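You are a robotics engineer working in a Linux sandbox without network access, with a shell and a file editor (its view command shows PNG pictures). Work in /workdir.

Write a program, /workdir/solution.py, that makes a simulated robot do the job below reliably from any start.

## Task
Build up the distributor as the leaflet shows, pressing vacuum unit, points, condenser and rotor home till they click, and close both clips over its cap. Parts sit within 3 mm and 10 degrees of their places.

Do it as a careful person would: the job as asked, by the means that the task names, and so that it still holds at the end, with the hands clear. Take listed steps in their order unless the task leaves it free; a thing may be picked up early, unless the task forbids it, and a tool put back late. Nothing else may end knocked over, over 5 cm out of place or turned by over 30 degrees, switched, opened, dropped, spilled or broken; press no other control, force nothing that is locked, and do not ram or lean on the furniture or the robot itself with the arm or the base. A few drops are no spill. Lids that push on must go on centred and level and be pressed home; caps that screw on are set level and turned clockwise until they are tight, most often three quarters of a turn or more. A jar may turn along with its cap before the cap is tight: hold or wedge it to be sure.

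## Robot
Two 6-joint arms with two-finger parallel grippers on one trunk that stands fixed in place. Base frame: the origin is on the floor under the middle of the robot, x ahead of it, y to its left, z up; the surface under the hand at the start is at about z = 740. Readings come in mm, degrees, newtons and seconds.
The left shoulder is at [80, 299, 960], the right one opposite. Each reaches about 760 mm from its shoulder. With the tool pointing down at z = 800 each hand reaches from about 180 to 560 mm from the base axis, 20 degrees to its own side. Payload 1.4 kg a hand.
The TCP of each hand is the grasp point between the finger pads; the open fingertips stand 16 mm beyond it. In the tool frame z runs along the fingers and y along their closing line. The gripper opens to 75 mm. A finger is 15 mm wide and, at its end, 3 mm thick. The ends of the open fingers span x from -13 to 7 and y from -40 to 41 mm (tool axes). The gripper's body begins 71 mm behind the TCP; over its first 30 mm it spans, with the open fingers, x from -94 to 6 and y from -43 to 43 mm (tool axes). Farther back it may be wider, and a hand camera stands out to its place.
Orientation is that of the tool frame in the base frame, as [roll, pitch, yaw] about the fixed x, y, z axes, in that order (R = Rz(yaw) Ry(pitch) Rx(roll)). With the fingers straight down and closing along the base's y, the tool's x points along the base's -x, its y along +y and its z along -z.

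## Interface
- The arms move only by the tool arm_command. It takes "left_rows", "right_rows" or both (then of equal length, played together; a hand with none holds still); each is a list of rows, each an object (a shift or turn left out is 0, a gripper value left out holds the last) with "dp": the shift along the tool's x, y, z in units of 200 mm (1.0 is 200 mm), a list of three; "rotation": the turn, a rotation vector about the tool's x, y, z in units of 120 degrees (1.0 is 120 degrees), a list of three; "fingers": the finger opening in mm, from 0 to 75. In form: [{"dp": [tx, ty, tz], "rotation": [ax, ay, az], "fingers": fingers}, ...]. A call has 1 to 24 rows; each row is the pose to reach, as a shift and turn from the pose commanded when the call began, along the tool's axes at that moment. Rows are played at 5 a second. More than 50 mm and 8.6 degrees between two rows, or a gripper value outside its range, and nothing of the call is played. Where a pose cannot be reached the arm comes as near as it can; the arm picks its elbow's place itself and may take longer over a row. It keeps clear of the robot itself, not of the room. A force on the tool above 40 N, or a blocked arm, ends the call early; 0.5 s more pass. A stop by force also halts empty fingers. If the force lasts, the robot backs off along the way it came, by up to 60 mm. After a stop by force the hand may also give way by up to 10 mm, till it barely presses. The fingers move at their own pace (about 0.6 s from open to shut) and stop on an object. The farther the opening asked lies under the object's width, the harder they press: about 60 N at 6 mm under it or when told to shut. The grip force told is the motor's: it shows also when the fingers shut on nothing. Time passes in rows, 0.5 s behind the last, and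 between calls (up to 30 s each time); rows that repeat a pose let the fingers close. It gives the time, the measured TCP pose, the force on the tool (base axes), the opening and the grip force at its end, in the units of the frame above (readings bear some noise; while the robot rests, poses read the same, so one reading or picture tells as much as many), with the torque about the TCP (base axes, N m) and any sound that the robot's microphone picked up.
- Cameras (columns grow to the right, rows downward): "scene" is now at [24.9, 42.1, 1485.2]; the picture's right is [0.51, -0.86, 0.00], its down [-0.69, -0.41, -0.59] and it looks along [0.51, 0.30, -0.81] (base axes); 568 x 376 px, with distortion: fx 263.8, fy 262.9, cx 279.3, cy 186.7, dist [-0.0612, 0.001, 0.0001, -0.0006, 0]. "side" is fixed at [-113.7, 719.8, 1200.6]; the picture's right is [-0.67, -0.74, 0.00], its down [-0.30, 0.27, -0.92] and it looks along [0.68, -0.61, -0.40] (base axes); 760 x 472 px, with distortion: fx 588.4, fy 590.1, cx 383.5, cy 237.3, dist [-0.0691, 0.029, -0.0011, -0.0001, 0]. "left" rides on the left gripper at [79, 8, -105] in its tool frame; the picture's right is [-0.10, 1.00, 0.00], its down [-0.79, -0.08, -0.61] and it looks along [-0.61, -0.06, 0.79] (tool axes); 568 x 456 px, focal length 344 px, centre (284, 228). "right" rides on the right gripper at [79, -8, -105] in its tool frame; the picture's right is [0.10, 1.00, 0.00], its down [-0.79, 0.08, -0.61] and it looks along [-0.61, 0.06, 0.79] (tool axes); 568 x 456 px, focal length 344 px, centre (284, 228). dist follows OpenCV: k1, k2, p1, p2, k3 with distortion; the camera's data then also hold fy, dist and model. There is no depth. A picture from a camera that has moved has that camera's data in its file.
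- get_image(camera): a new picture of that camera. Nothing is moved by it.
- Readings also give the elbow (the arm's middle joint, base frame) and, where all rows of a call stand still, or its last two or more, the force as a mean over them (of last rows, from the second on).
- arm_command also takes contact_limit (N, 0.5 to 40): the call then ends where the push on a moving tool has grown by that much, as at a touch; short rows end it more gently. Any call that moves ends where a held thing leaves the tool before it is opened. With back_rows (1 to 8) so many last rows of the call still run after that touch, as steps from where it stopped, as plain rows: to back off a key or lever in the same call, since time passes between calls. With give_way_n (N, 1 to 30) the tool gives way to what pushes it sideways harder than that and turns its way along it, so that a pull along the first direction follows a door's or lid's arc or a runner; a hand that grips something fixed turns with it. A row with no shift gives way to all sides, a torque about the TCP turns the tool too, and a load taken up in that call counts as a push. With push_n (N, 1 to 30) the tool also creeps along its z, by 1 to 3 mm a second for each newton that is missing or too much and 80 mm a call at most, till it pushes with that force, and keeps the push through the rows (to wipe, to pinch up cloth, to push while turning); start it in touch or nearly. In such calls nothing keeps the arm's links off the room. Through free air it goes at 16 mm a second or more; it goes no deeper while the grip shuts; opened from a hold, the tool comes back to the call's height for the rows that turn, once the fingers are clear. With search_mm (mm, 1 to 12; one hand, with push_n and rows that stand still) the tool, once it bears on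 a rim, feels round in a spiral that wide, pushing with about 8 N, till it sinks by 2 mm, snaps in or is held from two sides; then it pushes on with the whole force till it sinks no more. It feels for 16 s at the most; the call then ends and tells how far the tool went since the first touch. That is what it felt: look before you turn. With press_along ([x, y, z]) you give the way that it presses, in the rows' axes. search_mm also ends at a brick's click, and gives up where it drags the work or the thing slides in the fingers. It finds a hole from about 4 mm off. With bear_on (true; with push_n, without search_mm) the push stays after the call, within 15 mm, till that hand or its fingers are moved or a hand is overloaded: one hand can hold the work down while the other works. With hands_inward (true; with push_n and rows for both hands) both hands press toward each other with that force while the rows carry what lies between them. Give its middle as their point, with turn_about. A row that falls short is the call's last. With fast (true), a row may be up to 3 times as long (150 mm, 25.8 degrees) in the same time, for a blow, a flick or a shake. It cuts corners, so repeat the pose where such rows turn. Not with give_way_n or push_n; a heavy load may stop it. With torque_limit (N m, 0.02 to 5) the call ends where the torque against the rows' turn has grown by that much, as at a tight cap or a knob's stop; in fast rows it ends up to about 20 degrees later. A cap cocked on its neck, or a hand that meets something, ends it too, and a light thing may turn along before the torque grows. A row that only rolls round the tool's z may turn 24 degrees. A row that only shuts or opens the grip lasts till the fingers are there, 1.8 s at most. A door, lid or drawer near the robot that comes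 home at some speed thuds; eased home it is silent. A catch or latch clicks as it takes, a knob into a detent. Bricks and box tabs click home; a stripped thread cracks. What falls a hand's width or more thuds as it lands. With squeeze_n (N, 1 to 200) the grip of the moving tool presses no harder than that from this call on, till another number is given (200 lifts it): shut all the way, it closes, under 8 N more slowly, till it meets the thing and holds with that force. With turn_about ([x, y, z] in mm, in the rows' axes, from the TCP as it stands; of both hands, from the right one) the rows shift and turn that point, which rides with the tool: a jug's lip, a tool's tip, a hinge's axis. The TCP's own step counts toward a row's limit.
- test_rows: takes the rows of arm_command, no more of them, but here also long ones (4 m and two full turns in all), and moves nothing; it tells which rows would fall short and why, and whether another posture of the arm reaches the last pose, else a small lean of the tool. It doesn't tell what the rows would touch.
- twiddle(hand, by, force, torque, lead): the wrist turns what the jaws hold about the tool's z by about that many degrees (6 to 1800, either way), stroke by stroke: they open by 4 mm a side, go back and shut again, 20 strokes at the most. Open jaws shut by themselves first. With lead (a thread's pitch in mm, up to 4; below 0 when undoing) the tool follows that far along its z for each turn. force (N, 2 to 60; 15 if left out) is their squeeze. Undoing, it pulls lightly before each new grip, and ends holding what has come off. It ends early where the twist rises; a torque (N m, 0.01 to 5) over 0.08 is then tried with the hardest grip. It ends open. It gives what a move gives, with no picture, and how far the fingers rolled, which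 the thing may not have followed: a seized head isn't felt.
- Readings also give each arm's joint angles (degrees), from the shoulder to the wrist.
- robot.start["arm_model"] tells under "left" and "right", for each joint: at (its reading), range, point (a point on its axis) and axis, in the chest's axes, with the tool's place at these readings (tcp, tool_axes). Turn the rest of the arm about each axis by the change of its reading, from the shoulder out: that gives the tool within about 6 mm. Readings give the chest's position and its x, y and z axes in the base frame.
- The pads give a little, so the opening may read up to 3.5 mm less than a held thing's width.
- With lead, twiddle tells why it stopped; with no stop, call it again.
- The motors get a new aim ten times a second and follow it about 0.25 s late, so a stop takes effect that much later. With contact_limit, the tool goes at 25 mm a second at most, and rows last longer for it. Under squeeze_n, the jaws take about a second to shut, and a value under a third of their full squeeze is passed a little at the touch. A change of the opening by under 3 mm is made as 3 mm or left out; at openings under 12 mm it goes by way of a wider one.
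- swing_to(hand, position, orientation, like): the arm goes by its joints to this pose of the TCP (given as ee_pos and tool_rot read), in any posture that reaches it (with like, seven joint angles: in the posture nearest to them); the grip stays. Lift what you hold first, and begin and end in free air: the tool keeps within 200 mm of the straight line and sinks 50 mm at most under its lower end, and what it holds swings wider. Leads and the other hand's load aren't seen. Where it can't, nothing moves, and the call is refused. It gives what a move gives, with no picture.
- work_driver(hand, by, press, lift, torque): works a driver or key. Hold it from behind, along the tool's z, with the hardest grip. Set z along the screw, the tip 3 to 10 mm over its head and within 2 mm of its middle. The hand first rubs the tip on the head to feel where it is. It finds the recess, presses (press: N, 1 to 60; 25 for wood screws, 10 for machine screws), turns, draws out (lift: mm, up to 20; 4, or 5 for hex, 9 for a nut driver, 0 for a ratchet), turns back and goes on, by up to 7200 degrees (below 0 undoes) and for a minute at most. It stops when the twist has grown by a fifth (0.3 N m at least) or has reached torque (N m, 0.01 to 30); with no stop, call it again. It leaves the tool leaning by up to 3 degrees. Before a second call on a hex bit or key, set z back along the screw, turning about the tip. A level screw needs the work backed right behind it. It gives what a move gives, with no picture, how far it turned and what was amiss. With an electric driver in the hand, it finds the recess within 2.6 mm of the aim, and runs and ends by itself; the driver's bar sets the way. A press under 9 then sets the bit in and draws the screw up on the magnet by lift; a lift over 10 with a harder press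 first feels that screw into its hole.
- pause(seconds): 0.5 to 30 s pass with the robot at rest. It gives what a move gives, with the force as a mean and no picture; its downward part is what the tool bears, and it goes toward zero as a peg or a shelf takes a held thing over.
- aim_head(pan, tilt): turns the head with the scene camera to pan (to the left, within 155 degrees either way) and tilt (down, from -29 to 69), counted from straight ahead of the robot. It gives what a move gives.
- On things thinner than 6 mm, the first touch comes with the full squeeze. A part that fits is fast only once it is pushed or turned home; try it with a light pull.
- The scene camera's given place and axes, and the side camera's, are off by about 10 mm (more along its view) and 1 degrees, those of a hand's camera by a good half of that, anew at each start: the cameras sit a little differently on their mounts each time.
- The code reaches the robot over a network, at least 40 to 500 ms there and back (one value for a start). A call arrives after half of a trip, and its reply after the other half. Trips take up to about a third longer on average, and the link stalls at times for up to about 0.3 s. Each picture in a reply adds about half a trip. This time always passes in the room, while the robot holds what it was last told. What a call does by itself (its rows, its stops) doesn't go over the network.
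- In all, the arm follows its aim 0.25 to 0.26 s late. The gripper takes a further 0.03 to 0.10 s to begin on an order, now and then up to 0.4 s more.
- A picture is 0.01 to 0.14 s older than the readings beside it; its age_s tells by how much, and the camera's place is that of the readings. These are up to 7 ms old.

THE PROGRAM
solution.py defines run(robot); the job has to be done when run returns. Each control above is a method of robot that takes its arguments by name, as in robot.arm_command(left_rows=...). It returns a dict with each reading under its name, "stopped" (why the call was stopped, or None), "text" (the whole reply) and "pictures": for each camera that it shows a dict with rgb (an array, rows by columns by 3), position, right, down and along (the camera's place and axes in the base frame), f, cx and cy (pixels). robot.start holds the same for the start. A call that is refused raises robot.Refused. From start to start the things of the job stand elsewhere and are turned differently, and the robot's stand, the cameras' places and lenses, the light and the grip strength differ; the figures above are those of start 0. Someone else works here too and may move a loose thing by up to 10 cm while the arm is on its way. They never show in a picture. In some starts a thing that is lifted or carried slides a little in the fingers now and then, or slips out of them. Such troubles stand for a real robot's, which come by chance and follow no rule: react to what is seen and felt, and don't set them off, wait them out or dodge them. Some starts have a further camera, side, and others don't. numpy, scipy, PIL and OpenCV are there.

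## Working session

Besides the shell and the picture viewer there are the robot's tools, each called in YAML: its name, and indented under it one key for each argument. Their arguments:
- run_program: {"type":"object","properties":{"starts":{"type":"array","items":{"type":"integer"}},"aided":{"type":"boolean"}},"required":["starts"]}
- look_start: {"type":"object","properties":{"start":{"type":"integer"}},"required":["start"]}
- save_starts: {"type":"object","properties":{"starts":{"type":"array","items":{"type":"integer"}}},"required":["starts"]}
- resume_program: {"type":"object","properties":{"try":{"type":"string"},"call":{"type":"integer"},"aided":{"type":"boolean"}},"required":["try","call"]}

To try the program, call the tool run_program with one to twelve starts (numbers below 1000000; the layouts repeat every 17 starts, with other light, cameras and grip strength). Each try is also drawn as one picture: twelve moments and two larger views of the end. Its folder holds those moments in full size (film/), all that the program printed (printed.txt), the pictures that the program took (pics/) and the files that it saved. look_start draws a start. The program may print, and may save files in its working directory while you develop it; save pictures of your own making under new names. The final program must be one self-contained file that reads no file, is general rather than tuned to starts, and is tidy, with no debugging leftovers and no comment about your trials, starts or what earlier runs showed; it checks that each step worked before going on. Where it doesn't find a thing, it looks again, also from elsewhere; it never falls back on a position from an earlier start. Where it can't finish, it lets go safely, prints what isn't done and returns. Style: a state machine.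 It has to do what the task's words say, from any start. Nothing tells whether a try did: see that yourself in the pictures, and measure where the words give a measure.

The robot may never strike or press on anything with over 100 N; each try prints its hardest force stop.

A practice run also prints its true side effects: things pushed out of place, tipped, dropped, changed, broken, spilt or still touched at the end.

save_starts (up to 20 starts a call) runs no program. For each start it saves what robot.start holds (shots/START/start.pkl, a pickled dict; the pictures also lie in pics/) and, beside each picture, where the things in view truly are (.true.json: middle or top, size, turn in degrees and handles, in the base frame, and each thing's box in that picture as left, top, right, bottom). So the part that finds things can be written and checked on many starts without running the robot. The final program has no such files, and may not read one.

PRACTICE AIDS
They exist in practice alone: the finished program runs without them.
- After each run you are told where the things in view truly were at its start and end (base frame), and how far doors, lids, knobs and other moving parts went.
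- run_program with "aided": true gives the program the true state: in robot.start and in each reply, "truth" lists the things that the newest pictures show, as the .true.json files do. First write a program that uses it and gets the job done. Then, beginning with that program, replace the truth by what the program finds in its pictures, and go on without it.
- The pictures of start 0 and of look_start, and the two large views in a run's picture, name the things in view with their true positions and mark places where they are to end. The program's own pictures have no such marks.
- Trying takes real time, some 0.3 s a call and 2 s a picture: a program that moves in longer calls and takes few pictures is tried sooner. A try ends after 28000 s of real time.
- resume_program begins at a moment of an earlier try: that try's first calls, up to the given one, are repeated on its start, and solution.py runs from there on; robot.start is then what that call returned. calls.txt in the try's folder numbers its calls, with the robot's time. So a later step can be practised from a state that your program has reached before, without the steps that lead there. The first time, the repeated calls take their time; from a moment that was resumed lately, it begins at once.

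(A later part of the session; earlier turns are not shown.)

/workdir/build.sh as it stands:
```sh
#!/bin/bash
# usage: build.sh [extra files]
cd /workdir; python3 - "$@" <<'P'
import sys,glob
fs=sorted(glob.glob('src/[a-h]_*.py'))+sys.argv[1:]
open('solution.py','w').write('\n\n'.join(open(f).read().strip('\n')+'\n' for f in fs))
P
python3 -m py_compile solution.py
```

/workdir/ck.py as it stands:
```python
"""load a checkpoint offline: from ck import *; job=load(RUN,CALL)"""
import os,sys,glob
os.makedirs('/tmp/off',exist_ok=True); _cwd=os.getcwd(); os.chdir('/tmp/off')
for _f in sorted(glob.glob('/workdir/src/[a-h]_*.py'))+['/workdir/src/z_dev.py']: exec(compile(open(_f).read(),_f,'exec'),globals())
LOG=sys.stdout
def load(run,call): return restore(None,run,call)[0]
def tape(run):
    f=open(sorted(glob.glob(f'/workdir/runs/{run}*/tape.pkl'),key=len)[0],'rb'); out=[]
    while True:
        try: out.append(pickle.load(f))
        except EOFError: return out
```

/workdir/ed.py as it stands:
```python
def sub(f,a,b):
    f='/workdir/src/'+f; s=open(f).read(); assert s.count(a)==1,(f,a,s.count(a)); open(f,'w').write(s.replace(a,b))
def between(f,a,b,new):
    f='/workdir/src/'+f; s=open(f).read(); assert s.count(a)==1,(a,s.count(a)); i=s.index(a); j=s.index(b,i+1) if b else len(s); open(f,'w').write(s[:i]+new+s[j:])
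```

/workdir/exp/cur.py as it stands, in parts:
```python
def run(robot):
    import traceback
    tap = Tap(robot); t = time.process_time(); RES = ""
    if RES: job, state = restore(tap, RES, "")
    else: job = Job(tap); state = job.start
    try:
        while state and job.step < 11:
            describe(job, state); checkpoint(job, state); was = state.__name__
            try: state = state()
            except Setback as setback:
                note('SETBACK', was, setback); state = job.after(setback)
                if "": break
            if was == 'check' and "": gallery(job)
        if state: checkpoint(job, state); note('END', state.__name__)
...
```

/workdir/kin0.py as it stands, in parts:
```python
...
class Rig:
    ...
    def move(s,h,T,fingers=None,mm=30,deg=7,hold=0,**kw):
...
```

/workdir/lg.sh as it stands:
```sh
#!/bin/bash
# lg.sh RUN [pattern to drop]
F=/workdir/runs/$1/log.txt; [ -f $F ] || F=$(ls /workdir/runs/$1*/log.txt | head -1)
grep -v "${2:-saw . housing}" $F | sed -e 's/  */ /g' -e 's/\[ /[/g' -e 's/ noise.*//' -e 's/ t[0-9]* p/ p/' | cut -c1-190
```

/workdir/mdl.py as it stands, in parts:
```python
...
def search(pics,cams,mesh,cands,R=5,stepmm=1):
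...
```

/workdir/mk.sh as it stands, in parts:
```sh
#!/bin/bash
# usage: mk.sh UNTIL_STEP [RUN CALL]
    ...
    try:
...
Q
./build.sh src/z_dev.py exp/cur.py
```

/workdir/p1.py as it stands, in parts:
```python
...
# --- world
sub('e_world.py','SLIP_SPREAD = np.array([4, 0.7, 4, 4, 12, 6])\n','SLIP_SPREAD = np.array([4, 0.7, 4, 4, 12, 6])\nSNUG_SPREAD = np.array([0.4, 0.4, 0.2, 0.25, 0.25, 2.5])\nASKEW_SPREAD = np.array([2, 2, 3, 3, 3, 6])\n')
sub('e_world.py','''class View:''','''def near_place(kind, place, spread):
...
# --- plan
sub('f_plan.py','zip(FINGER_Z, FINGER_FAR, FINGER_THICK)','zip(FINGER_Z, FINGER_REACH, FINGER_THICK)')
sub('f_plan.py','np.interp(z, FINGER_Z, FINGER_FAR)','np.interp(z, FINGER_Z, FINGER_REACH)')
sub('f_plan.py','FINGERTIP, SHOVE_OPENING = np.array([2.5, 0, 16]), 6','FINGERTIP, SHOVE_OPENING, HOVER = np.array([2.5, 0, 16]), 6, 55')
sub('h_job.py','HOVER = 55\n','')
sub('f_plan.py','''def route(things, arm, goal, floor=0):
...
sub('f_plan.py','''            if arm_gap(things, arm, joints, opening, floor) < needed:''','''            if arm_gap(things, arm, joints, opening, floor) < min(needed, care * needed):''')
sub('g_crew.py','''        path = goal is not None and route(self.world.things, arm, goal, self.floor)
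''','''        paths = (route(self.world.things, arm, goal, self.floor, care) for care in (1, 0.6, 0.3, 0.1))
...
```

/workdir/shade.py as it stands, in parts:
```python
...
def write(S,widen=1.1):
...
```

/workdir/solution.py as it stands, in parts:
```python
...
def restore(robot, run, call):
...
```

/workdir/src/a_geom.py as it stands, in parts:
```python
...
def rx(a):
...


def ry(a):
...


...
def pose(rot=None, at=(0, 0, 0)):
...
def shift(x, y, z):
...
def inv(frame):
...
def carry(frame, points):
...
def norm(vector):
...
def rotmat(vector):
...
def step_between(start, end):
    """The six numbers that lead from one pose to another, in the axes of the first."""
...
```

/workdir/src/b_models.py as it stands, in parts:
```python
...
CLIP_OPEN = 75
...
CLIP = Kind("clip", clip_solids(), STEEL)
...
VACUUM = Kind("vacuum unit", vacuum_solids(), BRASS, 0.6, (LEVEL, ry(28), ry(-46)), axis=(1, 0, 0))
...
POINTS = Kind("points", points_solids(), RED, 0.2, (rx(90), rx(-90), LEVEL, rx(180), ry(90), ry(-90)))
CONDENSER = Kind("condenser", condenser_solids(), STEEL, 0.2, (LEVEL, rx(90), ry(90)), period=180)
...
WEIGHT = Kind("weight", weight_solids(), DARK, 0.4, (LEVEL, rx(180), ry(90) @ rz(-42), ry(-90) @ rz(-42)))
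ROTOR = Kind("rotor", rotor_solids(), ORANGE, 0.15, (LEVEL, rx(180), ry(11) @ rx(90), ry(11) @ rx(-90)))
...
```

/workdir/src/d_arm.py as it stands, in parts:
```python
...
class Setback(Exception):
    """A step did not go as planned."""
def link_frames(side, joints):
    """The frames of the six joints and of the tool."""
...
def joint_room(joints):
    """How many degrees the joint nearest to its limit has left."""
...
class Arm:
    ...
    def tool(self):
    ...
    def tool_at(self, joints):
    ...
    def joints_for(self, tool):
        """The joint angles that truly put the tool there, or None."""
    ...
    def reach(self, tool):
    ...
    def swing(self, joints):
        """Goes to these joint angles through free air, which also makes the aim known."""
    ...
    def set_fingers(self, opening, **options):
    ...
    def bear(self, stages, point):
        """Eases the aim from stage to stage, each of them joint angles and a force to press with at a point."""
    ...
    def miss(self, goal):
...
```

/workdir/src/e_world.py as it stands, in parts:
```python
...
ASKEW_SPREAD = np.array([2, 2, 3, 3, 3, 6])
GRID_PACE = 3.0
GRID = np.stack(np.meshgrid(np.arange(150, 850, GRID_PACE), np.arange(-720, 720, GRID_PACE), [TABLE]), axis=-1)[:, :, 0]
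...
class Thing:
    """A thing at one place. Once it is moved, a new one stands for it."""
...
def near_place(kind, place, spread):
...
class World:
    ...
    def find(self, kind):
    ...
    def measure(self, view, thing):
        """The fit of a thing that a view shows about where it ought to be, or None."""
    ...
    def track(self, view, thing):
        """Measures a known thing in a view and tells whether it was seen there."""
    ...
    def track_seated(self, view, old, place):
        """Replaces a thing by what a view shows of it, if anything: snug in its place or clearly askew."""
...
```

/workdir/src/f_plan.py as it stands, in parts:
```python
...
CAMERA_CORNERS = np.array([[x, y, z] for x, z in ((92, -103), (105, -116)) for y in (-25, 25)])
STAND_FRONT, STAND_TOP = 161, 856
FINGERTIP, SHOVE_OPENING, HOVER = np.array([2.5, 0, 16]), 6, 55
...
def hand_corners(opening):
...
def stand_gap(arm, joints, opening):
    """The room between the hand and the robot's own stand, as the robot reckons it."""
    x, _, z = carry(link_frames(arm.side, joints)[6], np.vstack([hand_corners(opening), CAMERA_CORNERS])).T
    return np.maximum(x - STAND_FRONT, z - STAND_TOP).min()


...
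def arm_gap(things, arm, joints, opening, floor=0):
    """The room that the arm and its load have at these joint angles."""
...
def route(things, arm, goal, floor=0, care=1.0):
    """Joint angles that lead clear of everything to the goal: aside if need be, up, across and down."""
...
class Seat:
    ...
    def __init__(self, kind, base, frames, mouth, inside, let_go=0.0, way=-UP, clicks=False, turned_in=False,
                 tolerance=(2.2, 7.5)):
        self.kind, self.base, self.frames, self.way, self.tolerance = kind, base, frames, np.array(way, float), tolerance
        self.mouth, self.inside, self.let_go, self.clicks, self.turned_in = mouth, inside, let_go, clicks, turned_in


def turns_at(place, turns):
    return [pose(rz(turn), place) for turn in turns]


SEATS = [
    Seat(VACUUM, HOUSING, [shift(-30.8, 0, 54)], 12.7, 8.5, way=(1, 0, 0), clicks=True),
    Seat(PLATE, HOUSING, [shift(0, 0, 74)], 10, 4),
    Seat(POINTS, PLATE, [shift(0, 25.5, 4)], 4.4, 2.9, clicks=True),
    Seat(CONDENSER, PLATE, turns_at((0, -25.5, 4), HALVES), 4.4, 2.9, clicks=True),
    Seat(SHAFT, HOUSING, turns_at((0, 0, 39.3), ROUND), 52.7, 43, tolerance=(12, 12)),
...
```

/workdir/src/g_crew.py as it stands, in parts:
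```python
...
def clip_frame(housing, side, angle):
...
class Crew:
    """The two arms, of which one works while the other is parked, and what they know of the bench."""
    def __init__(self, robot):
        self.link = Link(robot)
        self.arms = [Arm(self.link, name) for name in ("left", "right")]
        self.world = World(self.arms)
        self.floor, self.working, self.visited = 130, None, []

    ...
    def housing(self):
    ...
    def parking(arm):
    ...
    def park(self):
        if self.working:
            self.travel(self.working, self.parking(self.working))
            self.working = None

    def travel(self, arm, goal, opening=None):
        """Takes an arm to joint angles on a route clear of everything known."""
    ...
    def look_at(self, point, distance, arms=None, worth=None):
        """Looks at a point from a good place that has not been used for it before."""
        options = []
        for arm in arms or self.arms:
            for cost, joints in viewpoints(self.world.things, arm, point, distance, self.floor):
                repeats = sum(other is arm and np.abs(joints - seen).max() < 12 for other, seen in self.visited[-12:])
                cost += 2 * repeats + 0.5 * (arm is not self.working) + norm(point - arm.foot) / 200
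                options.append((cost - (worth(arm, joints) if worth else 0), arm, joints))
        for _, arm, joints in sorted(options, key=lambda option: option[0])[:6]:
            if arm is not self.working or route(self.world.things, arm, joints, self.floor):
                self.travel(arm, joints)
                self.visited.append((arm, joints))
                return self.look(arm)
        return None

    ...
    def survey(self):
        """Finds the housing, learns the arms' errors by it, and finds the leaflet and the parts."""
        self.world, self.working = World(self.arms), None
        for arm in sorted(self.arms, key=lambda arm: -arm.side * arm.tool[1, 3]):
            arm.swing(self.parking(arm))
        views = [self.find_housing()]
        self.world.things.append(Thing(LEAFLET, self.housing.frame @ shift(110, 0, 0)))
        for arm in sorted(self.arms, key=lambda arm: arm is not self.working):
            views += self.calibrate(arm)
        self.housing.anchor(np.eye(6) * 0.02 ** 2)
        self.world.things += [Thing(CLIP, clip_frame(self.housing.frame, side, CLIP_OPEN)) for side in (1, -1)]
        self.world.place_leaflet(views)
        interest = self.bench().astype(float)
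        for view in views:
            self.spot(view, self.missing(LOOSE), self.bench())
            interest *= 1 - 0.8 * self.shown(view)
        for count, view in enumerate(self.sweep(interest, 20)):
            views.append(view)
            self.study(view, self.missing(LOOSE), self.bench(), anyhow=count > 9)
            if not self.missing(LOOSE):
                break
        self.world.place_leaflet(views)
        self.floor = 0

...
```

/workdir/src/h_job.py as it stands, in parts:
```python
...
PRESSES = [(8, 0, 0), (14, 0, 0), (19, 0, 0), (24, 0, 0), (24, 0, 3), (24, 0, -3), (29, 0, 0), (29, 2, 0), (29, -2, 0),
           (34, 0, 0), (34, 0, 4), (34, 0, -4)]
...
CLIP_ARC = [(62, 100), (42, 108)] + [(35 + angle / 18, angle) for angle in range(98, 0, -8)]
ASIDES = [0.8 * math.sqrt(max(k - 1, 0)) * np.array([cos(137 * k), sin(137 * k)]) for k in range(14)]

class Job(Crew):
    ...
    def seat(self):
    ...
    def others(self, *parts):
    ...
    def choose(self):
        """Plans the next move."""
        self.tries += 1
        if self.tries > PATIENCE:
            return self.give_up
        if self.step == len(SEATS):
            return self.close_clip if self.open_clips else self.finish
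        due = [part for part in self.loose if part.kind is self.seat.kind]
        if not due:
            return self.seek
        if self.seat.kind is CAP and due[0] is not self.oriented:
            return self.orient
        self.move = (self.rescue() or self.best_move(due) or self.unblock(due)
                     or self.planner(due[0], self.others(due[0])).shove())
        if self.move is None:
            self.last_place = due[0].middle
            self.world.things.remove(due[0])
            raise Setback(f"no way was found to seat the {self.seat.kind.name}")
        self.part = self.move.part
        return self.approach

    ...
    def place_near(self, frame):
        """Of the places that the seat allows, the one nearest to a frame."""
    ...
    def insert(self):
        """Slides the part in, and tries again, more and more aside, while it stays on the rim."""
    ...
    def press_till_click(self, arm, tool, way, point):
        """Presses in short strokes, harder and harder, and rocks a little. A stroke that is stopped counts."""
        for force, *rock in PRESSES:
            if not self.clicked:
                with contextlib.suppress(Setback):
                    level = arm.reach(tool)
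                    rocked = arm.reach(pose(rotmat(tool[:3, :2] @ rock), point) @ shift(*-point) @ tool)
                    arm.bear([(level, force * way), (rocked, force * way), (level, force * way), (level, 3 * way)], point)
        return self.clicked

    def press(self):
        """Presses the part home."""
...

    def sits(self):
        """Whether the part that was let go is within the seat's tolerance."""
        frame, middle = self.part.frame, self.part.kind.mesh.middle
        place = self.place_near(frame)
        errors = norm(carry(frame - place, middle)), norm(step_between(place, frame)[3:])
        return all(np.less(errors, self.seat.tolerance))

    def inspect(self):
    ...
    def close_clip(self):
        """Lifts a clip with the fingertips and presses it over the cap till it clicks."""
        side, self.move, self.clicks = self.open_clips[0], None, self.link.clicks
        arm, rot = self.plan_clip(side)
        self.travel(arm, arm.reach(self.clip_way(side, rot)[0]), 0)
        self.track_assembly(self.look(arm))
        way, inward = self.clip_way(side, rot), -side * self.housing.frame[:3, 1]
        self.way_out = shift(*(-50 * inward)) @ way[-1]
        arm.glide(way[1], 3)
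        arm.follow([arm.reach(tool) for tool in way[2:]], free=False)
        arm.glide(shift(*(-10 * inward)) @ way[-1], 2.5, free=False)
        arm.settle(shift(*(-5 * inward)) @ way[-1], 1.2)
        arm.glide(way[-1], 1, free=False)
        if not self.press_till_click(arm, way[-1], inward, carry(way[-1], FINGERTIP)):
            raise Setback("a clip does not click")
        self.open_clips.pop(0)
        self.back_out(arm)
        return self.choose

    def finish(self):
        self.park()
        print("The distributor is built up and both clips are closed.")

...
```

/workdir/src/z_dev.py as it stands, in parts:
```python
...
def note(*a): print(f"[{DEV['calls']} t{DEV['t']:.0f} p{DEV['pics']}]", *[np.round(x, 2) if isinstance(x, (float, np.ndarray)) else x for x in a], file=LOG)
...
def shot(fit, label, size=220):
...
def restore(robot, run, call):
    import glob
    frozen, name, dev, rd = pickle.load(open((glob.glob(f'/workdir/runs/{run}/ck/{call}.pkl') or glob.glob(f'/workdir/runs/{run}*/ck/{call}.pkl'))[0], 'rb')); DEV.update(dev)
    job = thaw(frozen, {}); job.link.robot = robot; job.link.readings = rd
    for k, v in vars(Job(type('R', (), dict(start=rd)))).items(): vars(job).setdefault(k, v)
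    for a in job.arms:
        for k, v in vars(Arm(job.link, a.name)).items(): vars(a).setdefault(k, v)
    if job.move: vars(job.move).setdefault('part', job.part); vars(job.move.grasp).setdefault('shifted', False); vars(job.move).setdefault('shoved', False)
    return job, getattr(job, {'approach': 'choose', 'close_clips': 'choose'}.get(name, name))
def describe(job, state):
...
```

```bash
cd /workdir && cat > t56.py <<'E'
import re,glob,numpy as np,sys
D={}
for f in sorted(glob.glob('runs/04[0-4]*/log.txt')):
    st=None;last=None
    for l in open(f):
        if 'STATE' in l: st=l.split('STATE')[1].split()[0]; last=None
        m=re.search(r'(glide|miss) \[(.*?)\]',l)
        if m and ('glide' in l or 'push' in l):
            if 'push' in l and 'push 0' not in l and last is not None: D.setdefault(st,[]).append((round(last,1),f[5:16]))
            last=np.linalg.norm([float(x) for x in m.group(2).split()])
for k,v in D.items(): print(k,len(v),np.percentile([a for a,b in v],[50,90,97]),[x for x in sorted(v)[-22:] if '52' not in x[1]][-10:])
E
python3 t56.py; cat > /tmp/q.py <<'E'
import sys; sys.path.insert(0,'/workdir')
from ck import *
for run,i in (('044_start65',46),('044_start65',1)):
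    r=tape(run)[i][2]; q=np.delete(r['right_joint angles'],2); F=link_frames(-1,q)[6]
    P=carry(F,np.vstack([hand_corners(75),CAMERA_CORNERS])); d=np.hypot(P[:,0]-60,P[:,1]+300); k=np.argsort(d)[:4]; print(q,F[:3,3],d[k],P[k])
E
python3 /tmp/q.py
```

```text
press 226 [1.5 2.7 4.5] [(np.float64(3.1), '042_start27'), (np.float64(3.1), '044_start51'), (np.float64(3.4), '041_start25'), (np.float64(4.0), '041_start31'), (np.float64(4.5), '041_start31'), (np.float64(4.5), '041_start31'), (np.float64(4.7), '042_start18'), (np.float64(4.8), '041_start31'), (np.float64(4.9), '041_start31'), (np.float64(14.5), '040_start9/')]
close_clip 149 [ 6.6    8.32  42.128] [(np.float64(8.1), '042_start48'), (np.float64(8.1), '044_start58'), (np.float64(8.1), '044_start58'), (np.float64(8.1), '044_start65'), (np.float64(8.2), '042_start17'), (np.float64(8.3), '042_start17'), (np.float64(8.4), '043_start19'), (np.float64(8.5), '042_start37'), (np.float64(8.7), '042_start48'), (np.float64(9.7), '042_start17')]
[-12.2 -35.2 130.7  83.2  88.9  -1.6] [ 137.56 -314.76  970.74] [27.57 31.21 36.55 39.67] [[  49.04 -274.71 1072.02]
 [  39.86 -323.85 1071.09]
 [  35.92 -272.5  1084.71]
 [  26.75 -321.64 1083.79]]
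[-32.9 -11.  114.4  77.1  90.2 -32.9] [ 200.21 -419.86  980.85] [101.76 107.01 145.26 145.35] [[  96.28 -395.07 1097.86]
 [ 109.16 -395.05 1084.74]
 [ 192.98 -358.47 1043.03]
 [ 193.06 -358.49 1052.03]]
```

```bash
cd /workdir && cp -r src src_bak5 && cat > /tmp/e.py <<'E'
import sys; sys.path.insert(0,'/workdir')
from ed import *
sub('g_crew.py','''            self.travel(self.working, self.parking(self.working))
            self.working = None
''','''            self.travel(self.working, self.parking(self.working))
            # A stop of either arm moves the aims of both, so that of a parked arm cannot be trusted.
            self.working.aim_known, self.working = False, None
''')
sub('g_crew.py','''            arm.swing(self.parking(arm))
''','''            arm.swing(self.parking(arm))
            arm.aim_known = False
''')
sub('f_plan.py','''    """The room between the hand and the robot's own stand, as the robot reckons it."""
    x, _, z = carry(link_frames(arm.side, joints)[6], np.vstack([hand_corners(opening), CAMERA_CORNERS])).T
    return np.maximum(x - STAND_FRONT, z - STAND_TOP).min()
''','''    """The room between the hand and the robot's own stand or shoulder, as the robot reckons it."""
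    x, y, z = carry(link_frames(arm.side, joints)[6], np.vstack([hand_corners(opening), CAMERA_CORNERS])).T
    shoulder = np.hypot(x - arm.foot[0], y - arm.foot[1]) - SHOULDER_RADIUS
    return min(np.maximum(x - STAND_FRONT, z - STAND_TOP).min(), shoulder.min())
''')
sub('f_plan.py','STAND_FRONT, STAND_TOP = 161, 856','STAND_FRONT, STAND_TOP, SHOULDER_RADIUS = 161, 856, 55')
sub('h_job.py','''        for force, *rock in PRESSES:
            if not self.clicked:
                with contextlib.suppress(Setback):
                    level = arm.reach(tool)
                    rocked = arm.reach(pose(rotmat(tool[:3, :2] @ rock), point) @ shift(*-point) @ tool)
                    arm.bear([(level, force * way), (rocked, force * way), (level, force * way), (level, 3 * way)], point)
        return self.clicked
''','''        for force, *rock in PRESSES:
            if self.clicked or arm.miss(tool) > 15:
                break
            with contextlib.suppress(Setback):
                level, push = arm.reach(tool), force * way
                rocked = arm.reach(pose(rotmat(tool[:3, :2] @ rock), point) @ shift(*-point) @ tool)
                arm.bear([(level, push), (rocked, push), (level, push), (level, 3 * way)], point)
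        return self.clicked
''')
sub('h_job.py','''"""Presses in short strokes, harder and harder, and rocks a little. A stroke that is stopped counts."""''','''"""Presses in short strokes, harder and harder and rocking a little, unless the hand slips off."""''')
sub('h_job.py','return self.close_clip if self.open_clips else self.finish','return self.close_clip if self.open_clips else self.review')
sub('h_job.py','''    def sits(self):
        """Whether the part that was let go is within the seat's tolerance."""
        frame, middle = self.part.frame, self.part.kind.mesh.middle
        place = self.place_near(frame)
        errors = norm(carry(frame - place, middle)), norm(step_between(place, frame)[3:])
        return all(np.less(errors, self.seat.tolerance))
''','''    def sits(self):
        return self.seat.holds(self.part, self.place_near(self.part.frame))
''')
sub('f_plan.py','''        self.mouth, self.inside, self.let_go, self.clicks, self.turned_in = mouth, inside, let_go, clicks, turned_in
''','''        self.mouth, self.inside, self.let_go, self.clicks, self.turned_in = mouth, inside, let_go, clicks, turned_in

    def holds(self, part, place):
        """Whether a part is within the tolerance of its place."""
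        errors = norm(part.middle - carry(place, self.kind.mesh.middle)), norm(step_between(place, part.frame)[3:])
        return all(np.less(errors, self.tolerance))
''')
sub('h_job.py','''    def finish(self):
''','''    def clip_angles(self, view):
        """The angle at which a view shows each clip, or None where it is not made out."""
        angles = {}
        for side in (1, -1):
            clips = {angle: near_place(CLIP, clip_frame(self.housing.frame, side, angle), CLIP_SPREAD)
                     for angle in range(0, CLIP_OPEN + 1, 15)}
            fits = {angle: self.world.measure(view, clip) for angle, clip in clips.items()}
            note('  clip', side, {a: f and (round(f.support, 2), round(f.colour, 2), round(f.shown, 2)) for a, f in fits.items()}); [shot(f, f'clip{a}') for a, f in fits.items() if f]
            angles[side] = max((angle for angle in fits if fits[angle]), key=lambda angle: fits[angle].score, default=None)
        return angles

    def review(self):
        """Looks the distributor over: the cap must still sit right and both clips must stand against it."""
        cap = self.seated[-1]
        self.world.things = self.others(*self.world.find(CLIP))
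        for k in range(6):
            view = self.look_at(cap.frame[:3, 3], 240 + 20 * (k % 2))
            if view:
                self.world.track(view, self.housing)
                place = cap.prior
                cap = self.world.track_seated(view, cap, place)
                note('  REVIEW', SEATS[-1].holds(cap, place), step_between(place, cap.frame), self.clip_angles(view))
        return self.finish

    def finish(self):
''')
sub('h_job.py','''ASIDES =''','''CLIP_SPREAD = np.array([0.4, 0.4, 0.4, 2, 2, 0.5])
ASIDES =''')
E
python3 /tmp/e.py && ./lg.sh 044_start44 | grep -n "STATE\|clicks" | tail -16 | cut -c1-100; ./lg.sh 044_start52 | grep STATE | tail -3
```

```text
479:[423 p94] STATE line_up cap left tilt -10/-10 w17.2 cost 1.8 final True firm True shoved False f
485:[427 p96] STATE insert 
496:[436 p97] STATE bed_in 
500:[438 p98] STATE release 
501:[439 p98] push 0 miss [1.1 0.6 3.7] F [1.3 0. -0.8] clicks 4
503:[442 p98] STATE check 
505:[443 p99] STATE choose 
506:[443 p99] STATE close_clip 
514:[456 p100] push 8 miss [0.7 3. -2.9] F [1.6 4.9 -0.1] clicks 4
516:[457 p100] push 14 miss [-0. 0.5 -3. ] F [0.5 3.3 -1.4] clicks 5
518:[458 p100] STATE choose 
519:[458 p100] STATE close_clip 
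527:[473 p101] push 8 miss [-0.9 -3.8 -2.2] F [-1.9 -7.2 0.2] clicks 5
529:[474 p101] push 14 miss [-1. -1.4 -2.1] F [-2. -6.2 -0.3] clicks 6
531:[475 p101] STATE choose 
532:[475 p101] STATE finish 
[645 p136] STATE close_clip 
[678 p137] STATE choose 
[678 p137] STATE finish 
```

```bash
cd /workdir && ./mk.sh 11 044_start44 458 && sed -i 's/^    try:\n        while state/XX/' solution.py && python3 - <<'E'
s=open('/workdir/solution.py').read()
s=s.replace("if RES: job, state = restore(tap, RES, \"458\")","if RES: job, state = restore(tap, RES, \"458\"); state = job.review")
open('/workdir/solution.py','w').write(s)
E
grep -n "job.review" solution.py
```

```text
2680:    if RES: job, state = restore(tap, RES, "458"); state = job.review
```

resume_program:
  try: "044_start44"
  call: 458

```text
start 44: the program ran to its end; ended at 1011 s after 14 calls; force stops 0; side effects: none; picture: runs/045_start44/film.png
truly, at the start (base frame, mm): breaker plate middle [559.0, 441.0, 749.0], turned 165.0 degrees; distributor shaft middle [457.0, -134.0, 762.0], turned 163.0 degrees; advance weight middle [518.0, 189.0, 744.0], turned 113.0 degrees; advance weight middle [414.0, 84.0, 744.0], turned 101.0 degrees; distributor cap middle [602.0, -258.0, 790.0], turned 15.0 degrees; vacuum unit middle [341.0, 195.0, 763.0], turned -92.0 degrees; breaker points middle [574.0, 324.0, 747.0], turned -82.0 degrees; condenser middle [526.0, 255.0, 748.0], turned 32.0 degrees; rotor middle [341.0, 129.0, 749.0], turned 150.0 degrees; right spring clip middle [513.0, -6.0, 812.0], turned to 75.0 degrees (shut 0.0, open 75.0); left spring clip middle [513.0, 156.0, 812.0], turned to 75.0 degrees (shut 0.0, open 75.0); jerky middle [408.0, 630.0, 750.0],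 turned 0.0 degrees
truly, at the end (base frame, mm): breaker plate middle [509.0, 75.0, 823.0], turned -89.0 degrees; distributor shaft middle [513.0, 75.0, 821.0], turned 91.0 degrees; advance weight middle [502.0, 88.0, 851.0], turned 93.0 degrees; advance weight middle [524.0, 62.0, 850.0], turned -89.0 degrees; distributor cap middle [513.0, 75.0, 868.0], turned 90.0 degrees; vacuum unit middle [451.0, 75.0, 794.0], turned -90.0 degrees; breaker points middle [513.0, 101.0, 826.0], turned -90.0 degrees; condenser middle [514.0, 49.0, 826.0], turned -89.0 degrees; rotor middle [513.0, 66.0, 867.0], turned -89.0 degrees; brass thrust washer middle [398.0, -535.0, 744.0], turned -90.0 degrees; zinc anode middle [398.0, -610.0, 747.0], turned -90.0 degrees; jerky middle [408.0, 630.0, 750.0], turned 0.0 degrees; new propeller middle [523.0, -600.0, 757.0], turned -90.0 degrees; left spring clip middle [513.0, 131.0, 832.0], turned to -0.0 degrees (shut 0.0, open 75.0)
truly, parts that move: right spring clip turns from 0 (shut) to 75 (open) degrees: 75 at the start, 75 to 75 on the way, 75 at the end; left spring clip turns from 0 (shut) to 75 (open) degrees: 75 at the start, -0 to 75 on the way, -0 at the end; green gift box inner wall turns from 90 (shut) to 0 (open) degrees: -0 at the start, -0 to -0 on the way, -0 at the end; green gift box wall top turns from 90 (shut) to 0 (open) degrees: -0 at the start, -0 to -0 on the way, -0 at the end; green gift box right front ear turns from 90 (shut) to 0 (open) degrees: -0 at the start, -0 to -0 on the way, -0 at the end; green gift box front wall turns from 90 (shut) to 0 (open) degrees: -0 at the start, -0 to -0 on the way, -0 at the end
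The distributor is built up and both clips are closed.
step 10 calls 472 pics 106 cpu 5
```

```bash
cd /workdir && grep -v saw runs/045_start44/log.txt | cut -c1-260; python3 - <<'E'
import glob,cv2,numpy as np
fs=sorted(glob.glob('/workdir/runs/045_start44/pics/*.png')); print(fs)
im=[cv2.imread(f) for f in fs if 'scene' not in f and 'side' not in f][-6:]
cv2.imwrite('/workdir/v/a.png',np.vstack([np.hstack(im[:3]),np.hstack(im[3:])]))
E
```

```text
[458 t0 p100] STATE review 
[461 t985 p101]   clip 1 {0: (0.53, 0.34, np.float64(0.98)), 15: None, 30: None, 45: None, 60: None, 75: None}
[461 t985 p101]   clip -1 {0: None, 15: None, 30: None, 45: None, 60: (0.44, 0.3, np.float64(0.89)), 75: (0.56, 0.45, np.float64(0.84))}
[461 t985 p101]   REVIEW True [ 0.08  0.4   0.12  0.04  0.16 -0.1 ] {1: 0, -1: 75}
[463 t989 p102]   clip 1 {0: (0.49, 0.27, np.float64(1.0)), 15: None, 30: None, 45: None, 60: None, 75: None}
[463 t989 p102]   clip -1 {0: None, 15: None, 30: None, 45: None, 60: None, 75: None}
[463 t989 p102]   REVIEW True [ 0.39  0.49 -0.06 -0.07  0.12 -0.01] {1: 0, -1: None}
[465 t993 p103]   clip 1 {0: (0.49, 0.65, np.float64(1.0)), 15: None, 30: None, 45: None, 60: None, 75: None}
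[465 t993 p103]   clip -1 {0: None, 15: None, 30: None, 45: None, 60: None, 75: None}
[465 t993 p103]   REVIEW True [0.25 0.45 0.09 0.06 0.1  0.05] {1: 0, -1: None}
[467 t997 p104]   clip 1 {0: (0.52, 0.22, np.float64(1.0)), 15: None, 30: None, 45: None, 60: None, 75: None}
[467 t997 p104]   clip -1 {0: None, 15: None, 30: None, 45: None, 60: (0.47, 0.33, np.float64(0.83)), 75: (0.55, 0.37, np.float64(0.84))}
[467 t997 p104]   REVIEW True [ 0.35  0.23  0.   -0.03  0.13  0.1 ] {1: 0, -1: 75}
[469 t1000 p105]   clip 1 {0: (0.46, 0.37, np.float64(0.95)), 15: (0.43, 0.32, np.float64(0.93)), 30: None, 45: None, 60: None, 75: None}
[469 t1000 p105]   clip -1 {0: None, 15: None, 30: None, 45: None, 60: (0.53, 0.31, np.float64(0.96)), 75: (0.58, 0.3, np.float64(0.98))}
[469 t1000 p105]   REVIEW True [-0.05  0.22  0.22 -0.11  0.24 -0.08] {1: 0, -1: 75}
[471 t1005 p106]   clip 1 {0: (0.56, 0.23, np.float64(0.94)), 15: (0.53, 0.19, np.float64(0.94)), 30: None, 45: None, 60: None, 75: None}
[471 t1005 p106]   clip -1 {0: None, 15: None, 30: None, 45: None, 60: (0.49, 0.14, np.float64(0.98)), 75: (0.56, 0.15, np.float64(0.98))}
[471 t1005 p106]   REVIEW True [ 0.4   0.35 -0.01 -0.16  0.16 -0.1 ] {1: 0, -1: 75}
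[471 t1005 p106] STATE finish 
['/workdir/runs/045_start44/pics/516_left.png', '/workdir/runs/045_start44/pics/518_left.png', '/workdir/runs/045_start44/pics/520_left.png', '/workdir/runs/045_start44/pics/522_left.png', '/workdir/runs/045_start44/pics/524_left.png', '/workdir/runs/045_start44/pics/526_left.png']
```

View /workdir/v/a.png

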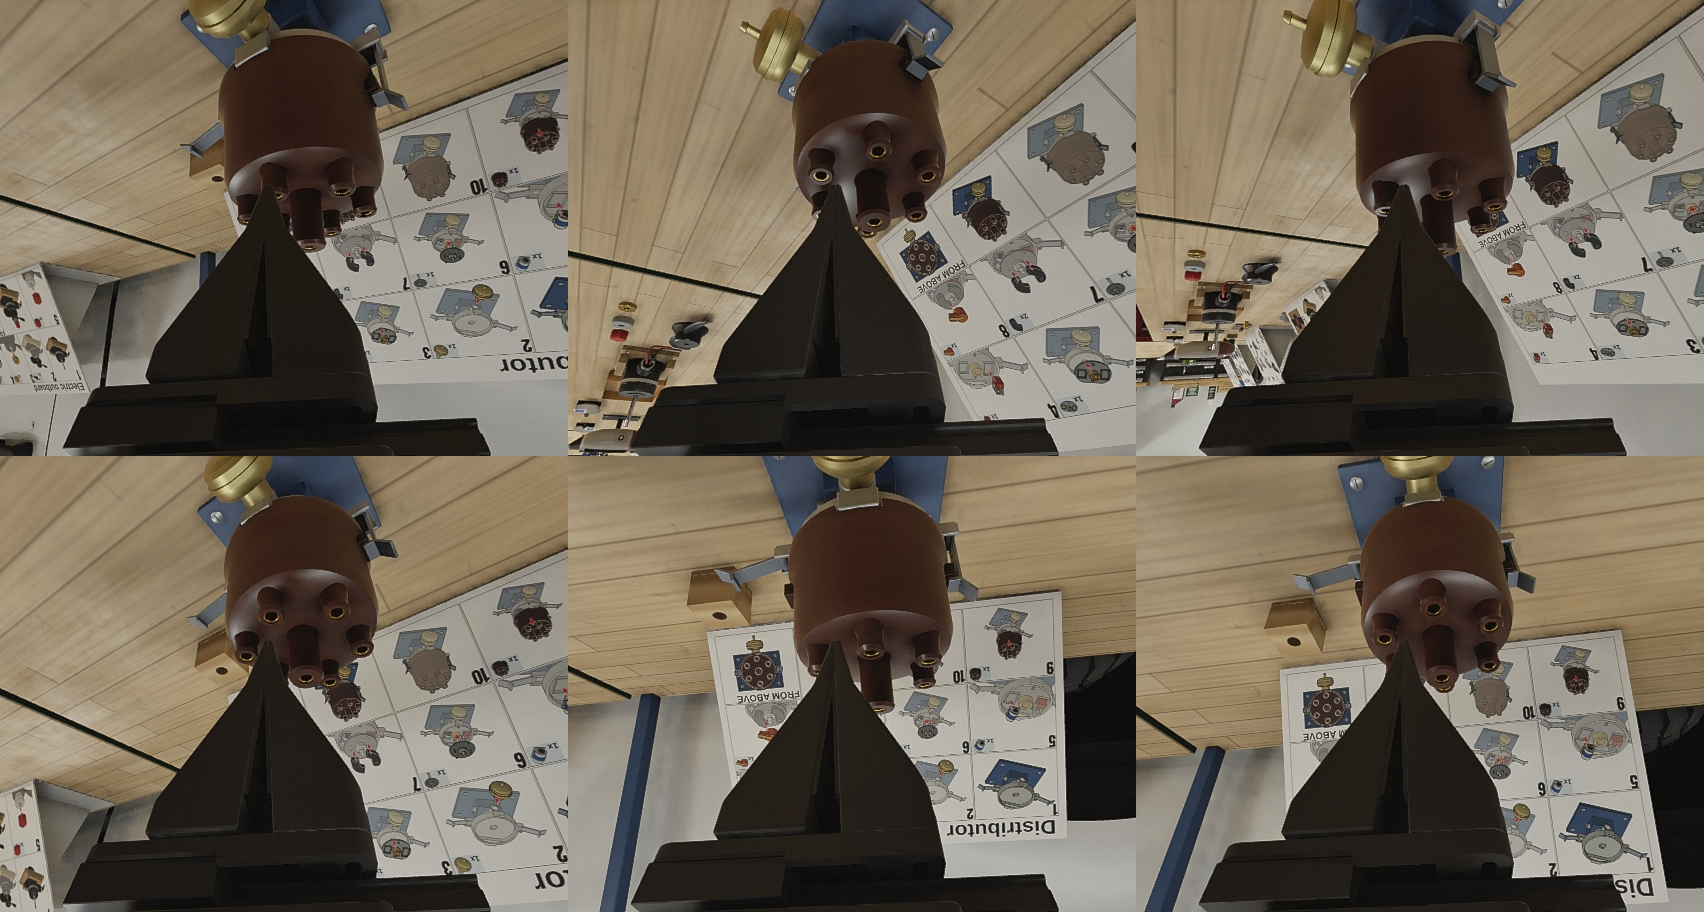

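```bash
cd /workdir && cat > /tmp/e.py <<'E'
import sys; sys.path.insert(0,'/workdir')
from ed import *
s=open('src/h_job.py').read()
a=s.index('    def clip_angles(self, view):'); b=s.index('    def finish(self):')
s=s[:a]+'''    def review(self):
        """Looks the work over till the cap is seen in its seat and each clip against it."""
        def worth(arm, joints):
            return -abs(carry(inv(self.housing.frame), arm.tool_at(joints)[:3, 3])[1] - 80 * sum(unseen)) / 40

        place, unseen, sprung, cap_sits = self.seated[-1].prior, {1, -1}, set(), False
        for distance in (250, 280) * 3:
            view = self.look_at(place[:3, 3], distance, worth=worth) if unseen or not cap_sits else None
            if view:
                self.world.track(view, self.housing)
                self.seated[-1] = cap = self.world.track_seated(view, self.seated[-1], place)
                cap_sits = cap_sits or cap in self.world.marks and SEATS[-1].holds(cap, place)
                angles = {side: self.clip_angle(view, side) for side in unseen}
                unseen -= {side for side, angle in angles.items() if angle in (0, 15)}
                sprung |= {side for side, angle in angles.items() if angle}
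        self.open_clips = list(sprung & unseen)
        if not cap_sits:
            self.step -= 1
            return self.give_up
        return self.choose if self.open_clips else self.finish

'''+s[b:]
s=s.replace('''CLIP_SPREAD = np.array([0.4, 0.4, 0.4, 2, 2, 0.5])
''','')
s=s.replace('''        self.open_clips.pop(0)
''','''        self.open_clips.pop(0)
        self.clips[side].frame = clip_frame(self.housing.frame, side, 0)
''')
open('src/h_job.py','w').write(s)
sub('g_crew.py','''        self.world.things += [Thing(CLIP, clip_frame(self.housing.frame, side, CLIP_OPEN)) for side in (1, -1)]
''','''        self.clips = {side: Thing(CLIP, clip_frame(self.housing.frame, side, CLIP_OPEN), np.diag(CLIP_SPREAD ** 2))
                      for side in (1, -1)}
        self.world.things += self.clips.values()
''')
sub('g_crew.py','self.floor, self.working, self.visited = 130, None, []','self.floor, self.working, self.visited, self.clips = 130, None, [], {}')
sub('e_world.py','GRID_PACE = 3.0','CLIP_SPREAD = np.array([0.4, 0.4, 0.4, 2, 0.5, 0.5])\nGRID_PACE = 3.0')
open('src/g_crew.py','a').write('''
    def clip_angle(self, view, side):
        """The angle at which a view shows a clip, or None where it is not made out."""
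        clip, fits = self.clips[side], {}
        for angle in range(CLIP_OPEN, -1, -15):
            clip.frame = clip_frame(self.housing.frame, side, angle)
            fits[angle] = self.world.measure(view, clip)
        angle = max(filter(fits.get, fits), key=lambda angle: fits[angle].score, default=None)
        clip.frame = clip_frame(self.housing.frame, side, angle or 0)
        return angle
''')
sub('g_crew.py','''                self.travel(arm, joints)
                self.visited.append((arm, joints))
''','''                self.visited.append((arm, joints))
                self.travel(arm, joints)
''')
open('src/z_dev.py','a').write('''
_ca = Crew.clip_angle
def clip_angle(s, view, side):
    a = _ca(s, view, side); note('  CLIP', side, a); return a
Crew.clip_angle = clip_angle
''')
sub('z_dev.py',"    if job.move: vars","    if not job.clips:\n        job.clips = dict(zip((1, -1), job.world.find(CLIP)))\n        for c in job.clips.values(): c.doubt = np.diag(CLIP_SPREAD ** 2)\n    if job.move: vars")
sub('z_dev.py',"'close_clips': 'choose'}","'close_clips': 'choose', 'finish': 'choose'}")
E
python3 /tmp/e.py && ./mk.sh 11 044_start52 678
```

```text
(no output)
```

resume_program:
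  try: "044_start52"
  call: 678

```text
start 52: the program ran to its end; ended at 1552 s after 17 calls; force stops 2, the hardest at 40 N; side effects: none; picture: runs/046_start52/film.png
truly, at the start (base frame, mm): breaker plate middle [619.0, 206.0, 749.0], turned -92.0 degrees; distributor shaft middle [433.0, 30.0, 762.0], turned -88.0 degrees; advance weight middle [599.0, 395.0, 744.0], turned -115.0 degrees; advance weight middle [544.0, 66.0, 744.0], turned 132.0 degrees; distributor cap middle [444.0, -189.0, 790.0], turned -174.0 degrees; vacuum unit middle [321.0, 315.0, 763.0], turned -98.0 degrees; breaker points middle [427.0, 166.0, 747.0], turned -8.0 degrees; condenser middle [465.0, 346.0, 748.0], turned -9.0 degrees; rotor middle [371.0, 137.0, 749.0], turned -162.0 degrees; brass thrust washer middle [398.0, -435.0, 744.0], turned -90.0 degrees; left spring clip middle [513.0, 256.0, 812.0], turned to 75.0 degrees (shut 0.0, open 75.0); zinc anode middle [398.0, -510.0, 747.0], turned -90.0 degrees; right spring clip middle [513.0, 94.0, 812.0], turned to 75.0 degrees (shut 0.0, open 75.0); new propeller middle [523.0, -500.0, 757.0], turned -90.0 degrees
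truly, at the end (base frame, mm): breaker plate middle [509.0, 176.0, 823.0], turned -90.0 degrees; distributor shaft middle [513.0, 176.0, 821.0], turned 85.0 degrees; advance weight middle [522.0, 163.0, 851.0], turned -93.0 degrees; advance weight middle [503.0, 190.0, 850.0], turned 87.0 degrees; distributor cap middle [522.0, 182.0, 871.0], turned 57.0 degrees; vacuum unit middle [451.0, 175.0, 794.0], turned -90.0 degrees; breaker points middle [513.0, 202.0, 826.0], turned -91.0 degrees; condenser middle [513.0, 150.0, 826.0], turned -91.0 degrees; rotor middle [512.0, 168.0, 867.0], turned -94.0 degrees; brass thrust washer middle [398.0, -435.0, 744.0], turned -90.0 degrees; zinc anode middle [398.0, -510.0, 747.0], turned -90.0 degrees; left spring clip middle [513.0, 245.0, 828.0], turned to 30.8 degrees (shut 0.0, open 75.0); new propeller middle [523.0, -500.0, 757.0], turned -90.0 degrees
truly, parts that move: left spring clip turns from 0 (shut) to 75 (open) degrees: 75 at the start, -0 to 75 on the way, 30.8 at the end; right spring clip turns from 0 (shut) to 75 (open) degrees: 75 at the start, 0 to 75 on the way, 0 at the end
Not done: cap, clip
step 9 calls 695 pics 143 cpu 4
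```

```bash
cd /workdir && python3 t48.py 2>/dev/null | tail -20 | cut -c1-170; cat > exp/drop.py <<'E'
import random
DROPS = collections.Counter({ROTOR: 3, CONDENSER: 2, VACUUM: 1, POINTS: 1, WEIGHT: 2})
_convey = Job.convey
def convey(s):
    arm, kind = s.move.arm, s.part.kind
    if DROPS[kind] > 0 and s.move.final and not s.docked:
        rnd = random.Random(int(abs(arm.tool[0, 3]) * 1000))
        for _ in range(200):
            T = shift(rnd.uniform(-30, 30), rnd.uniform(-30, 30), rnd.uniform(50, 110)) @ arm.tool @ pose(ry(rnd.choice((-1, 1)) * rnd.uniform(25, 60)) @ rx(rnd.uniform(-35, 35)))
            q = arm.joints_for(T)
            if joint_room(q) > 5 and arm_gap(s.world.things, arm, q, 50) > 25 and norm((T[:3, 3] - s.housing.middle)[:2]) > 110 and route(s.world.things, arm, q):
                DROPS[kind] -= 1; s.travel(arm, q); arm.set_fingers(arm.opening + 15); s.tries = 0
                note('  DROPPED', kind.name, T[:3, 3]); raise Setback('practice drop')
    return _convey(s)
convey.__name__ = 'convey'; Job.convey = convey
E
sed -i 's#./build.sh src/z_dev.py exp/cur.py#./build.sh src/z_dev.py $EXTRA exp/cur.py#' mk.sh; EXTRA=exp/drop.py ./mk.sh 11
```

```text
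041_start24 113 points left tilt 9/9 w28 cost SLIP 0.0 [442. 526. 791.] [([440.0, 521.0, 747.0], 90)]
041_start24 153 points left tilt 27/-39 w28 cost SLIP 0.0 [473. 404. 872.] [([438.0, 497.0, 748.0], 0)]
041_start24 231 condenser left tilt 0/0 w24 cost SLIP 0.0 [342. 176. 898.] [([284.0, 105.0, 748.0], 90)]
041_start26 99 plate left tilt 0/0 w23.2 cost SLIP 0.0 [344. 270. 800.] [([403.0, 290.0, 749.0], 0)]
042_start17 302 weight left tilt 24/24 w15.3 cost CLOSE 0.0 [567. 100. 763.] 
042_start17 407 cap left tilt 20/20 w17.2 cost SLIP 0.0 [407. -51. 946.] [([420.0, -51.0, 790.0], 0)]
042_start18 95 plate left tilt 40/40 w23.2 cost SLIP 0.0 [617. 215. 908.] [([617.0, 205.0, 749.0], 0)]
042_start18 113 plate left tilt 40/40 w23.2 cost SLIP 0.0 [618. 216. 910.] [([620.0, 206.0, 749.0], 0)]
042_start18 318 weight right tilt -21/-21 w15.3 cost CLOSE 0.0 [543.  58. 767.] 
042_start18 484 cap right tilt 0/0 w17.2 cost SLIP 0.0 [ 441. -192.  867.] [([437.0, -190.0, 790.0], 0)]
042_start19 87 weight left tilt 0/0 w15.3 cost CLOSE 17.3 [364. -92. 759.] 
042_start19 348 weight right tilt 10/10 w15.3 cost SLIP 0.0 [444. -69. 906.] [([289.0, -160.0, 744.0], 180), ([478.0, -227.0, 744.0], 0)]
042_start21 154 points left tilt 9/9 w28 cost SLIP 0.0 [432. 254. 902.] [([383.0, 341.0, 747.0], 90)]
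042_start48 166 points right tilt -18/48 w28 cost SLIP 0.0 [ 389. -144.  790.] [([388.0, -134.0, 747.0], 90)]
042_start48 270 shaft right tilt -21/-20 w11.8 cost CLOSE 0.0 [ 286. -312.  765.] 
042_start48 296 shaft right tilt -23/-23 w11.8 cost CLOSE 0.0 [ 246. -308.  766.] 
```

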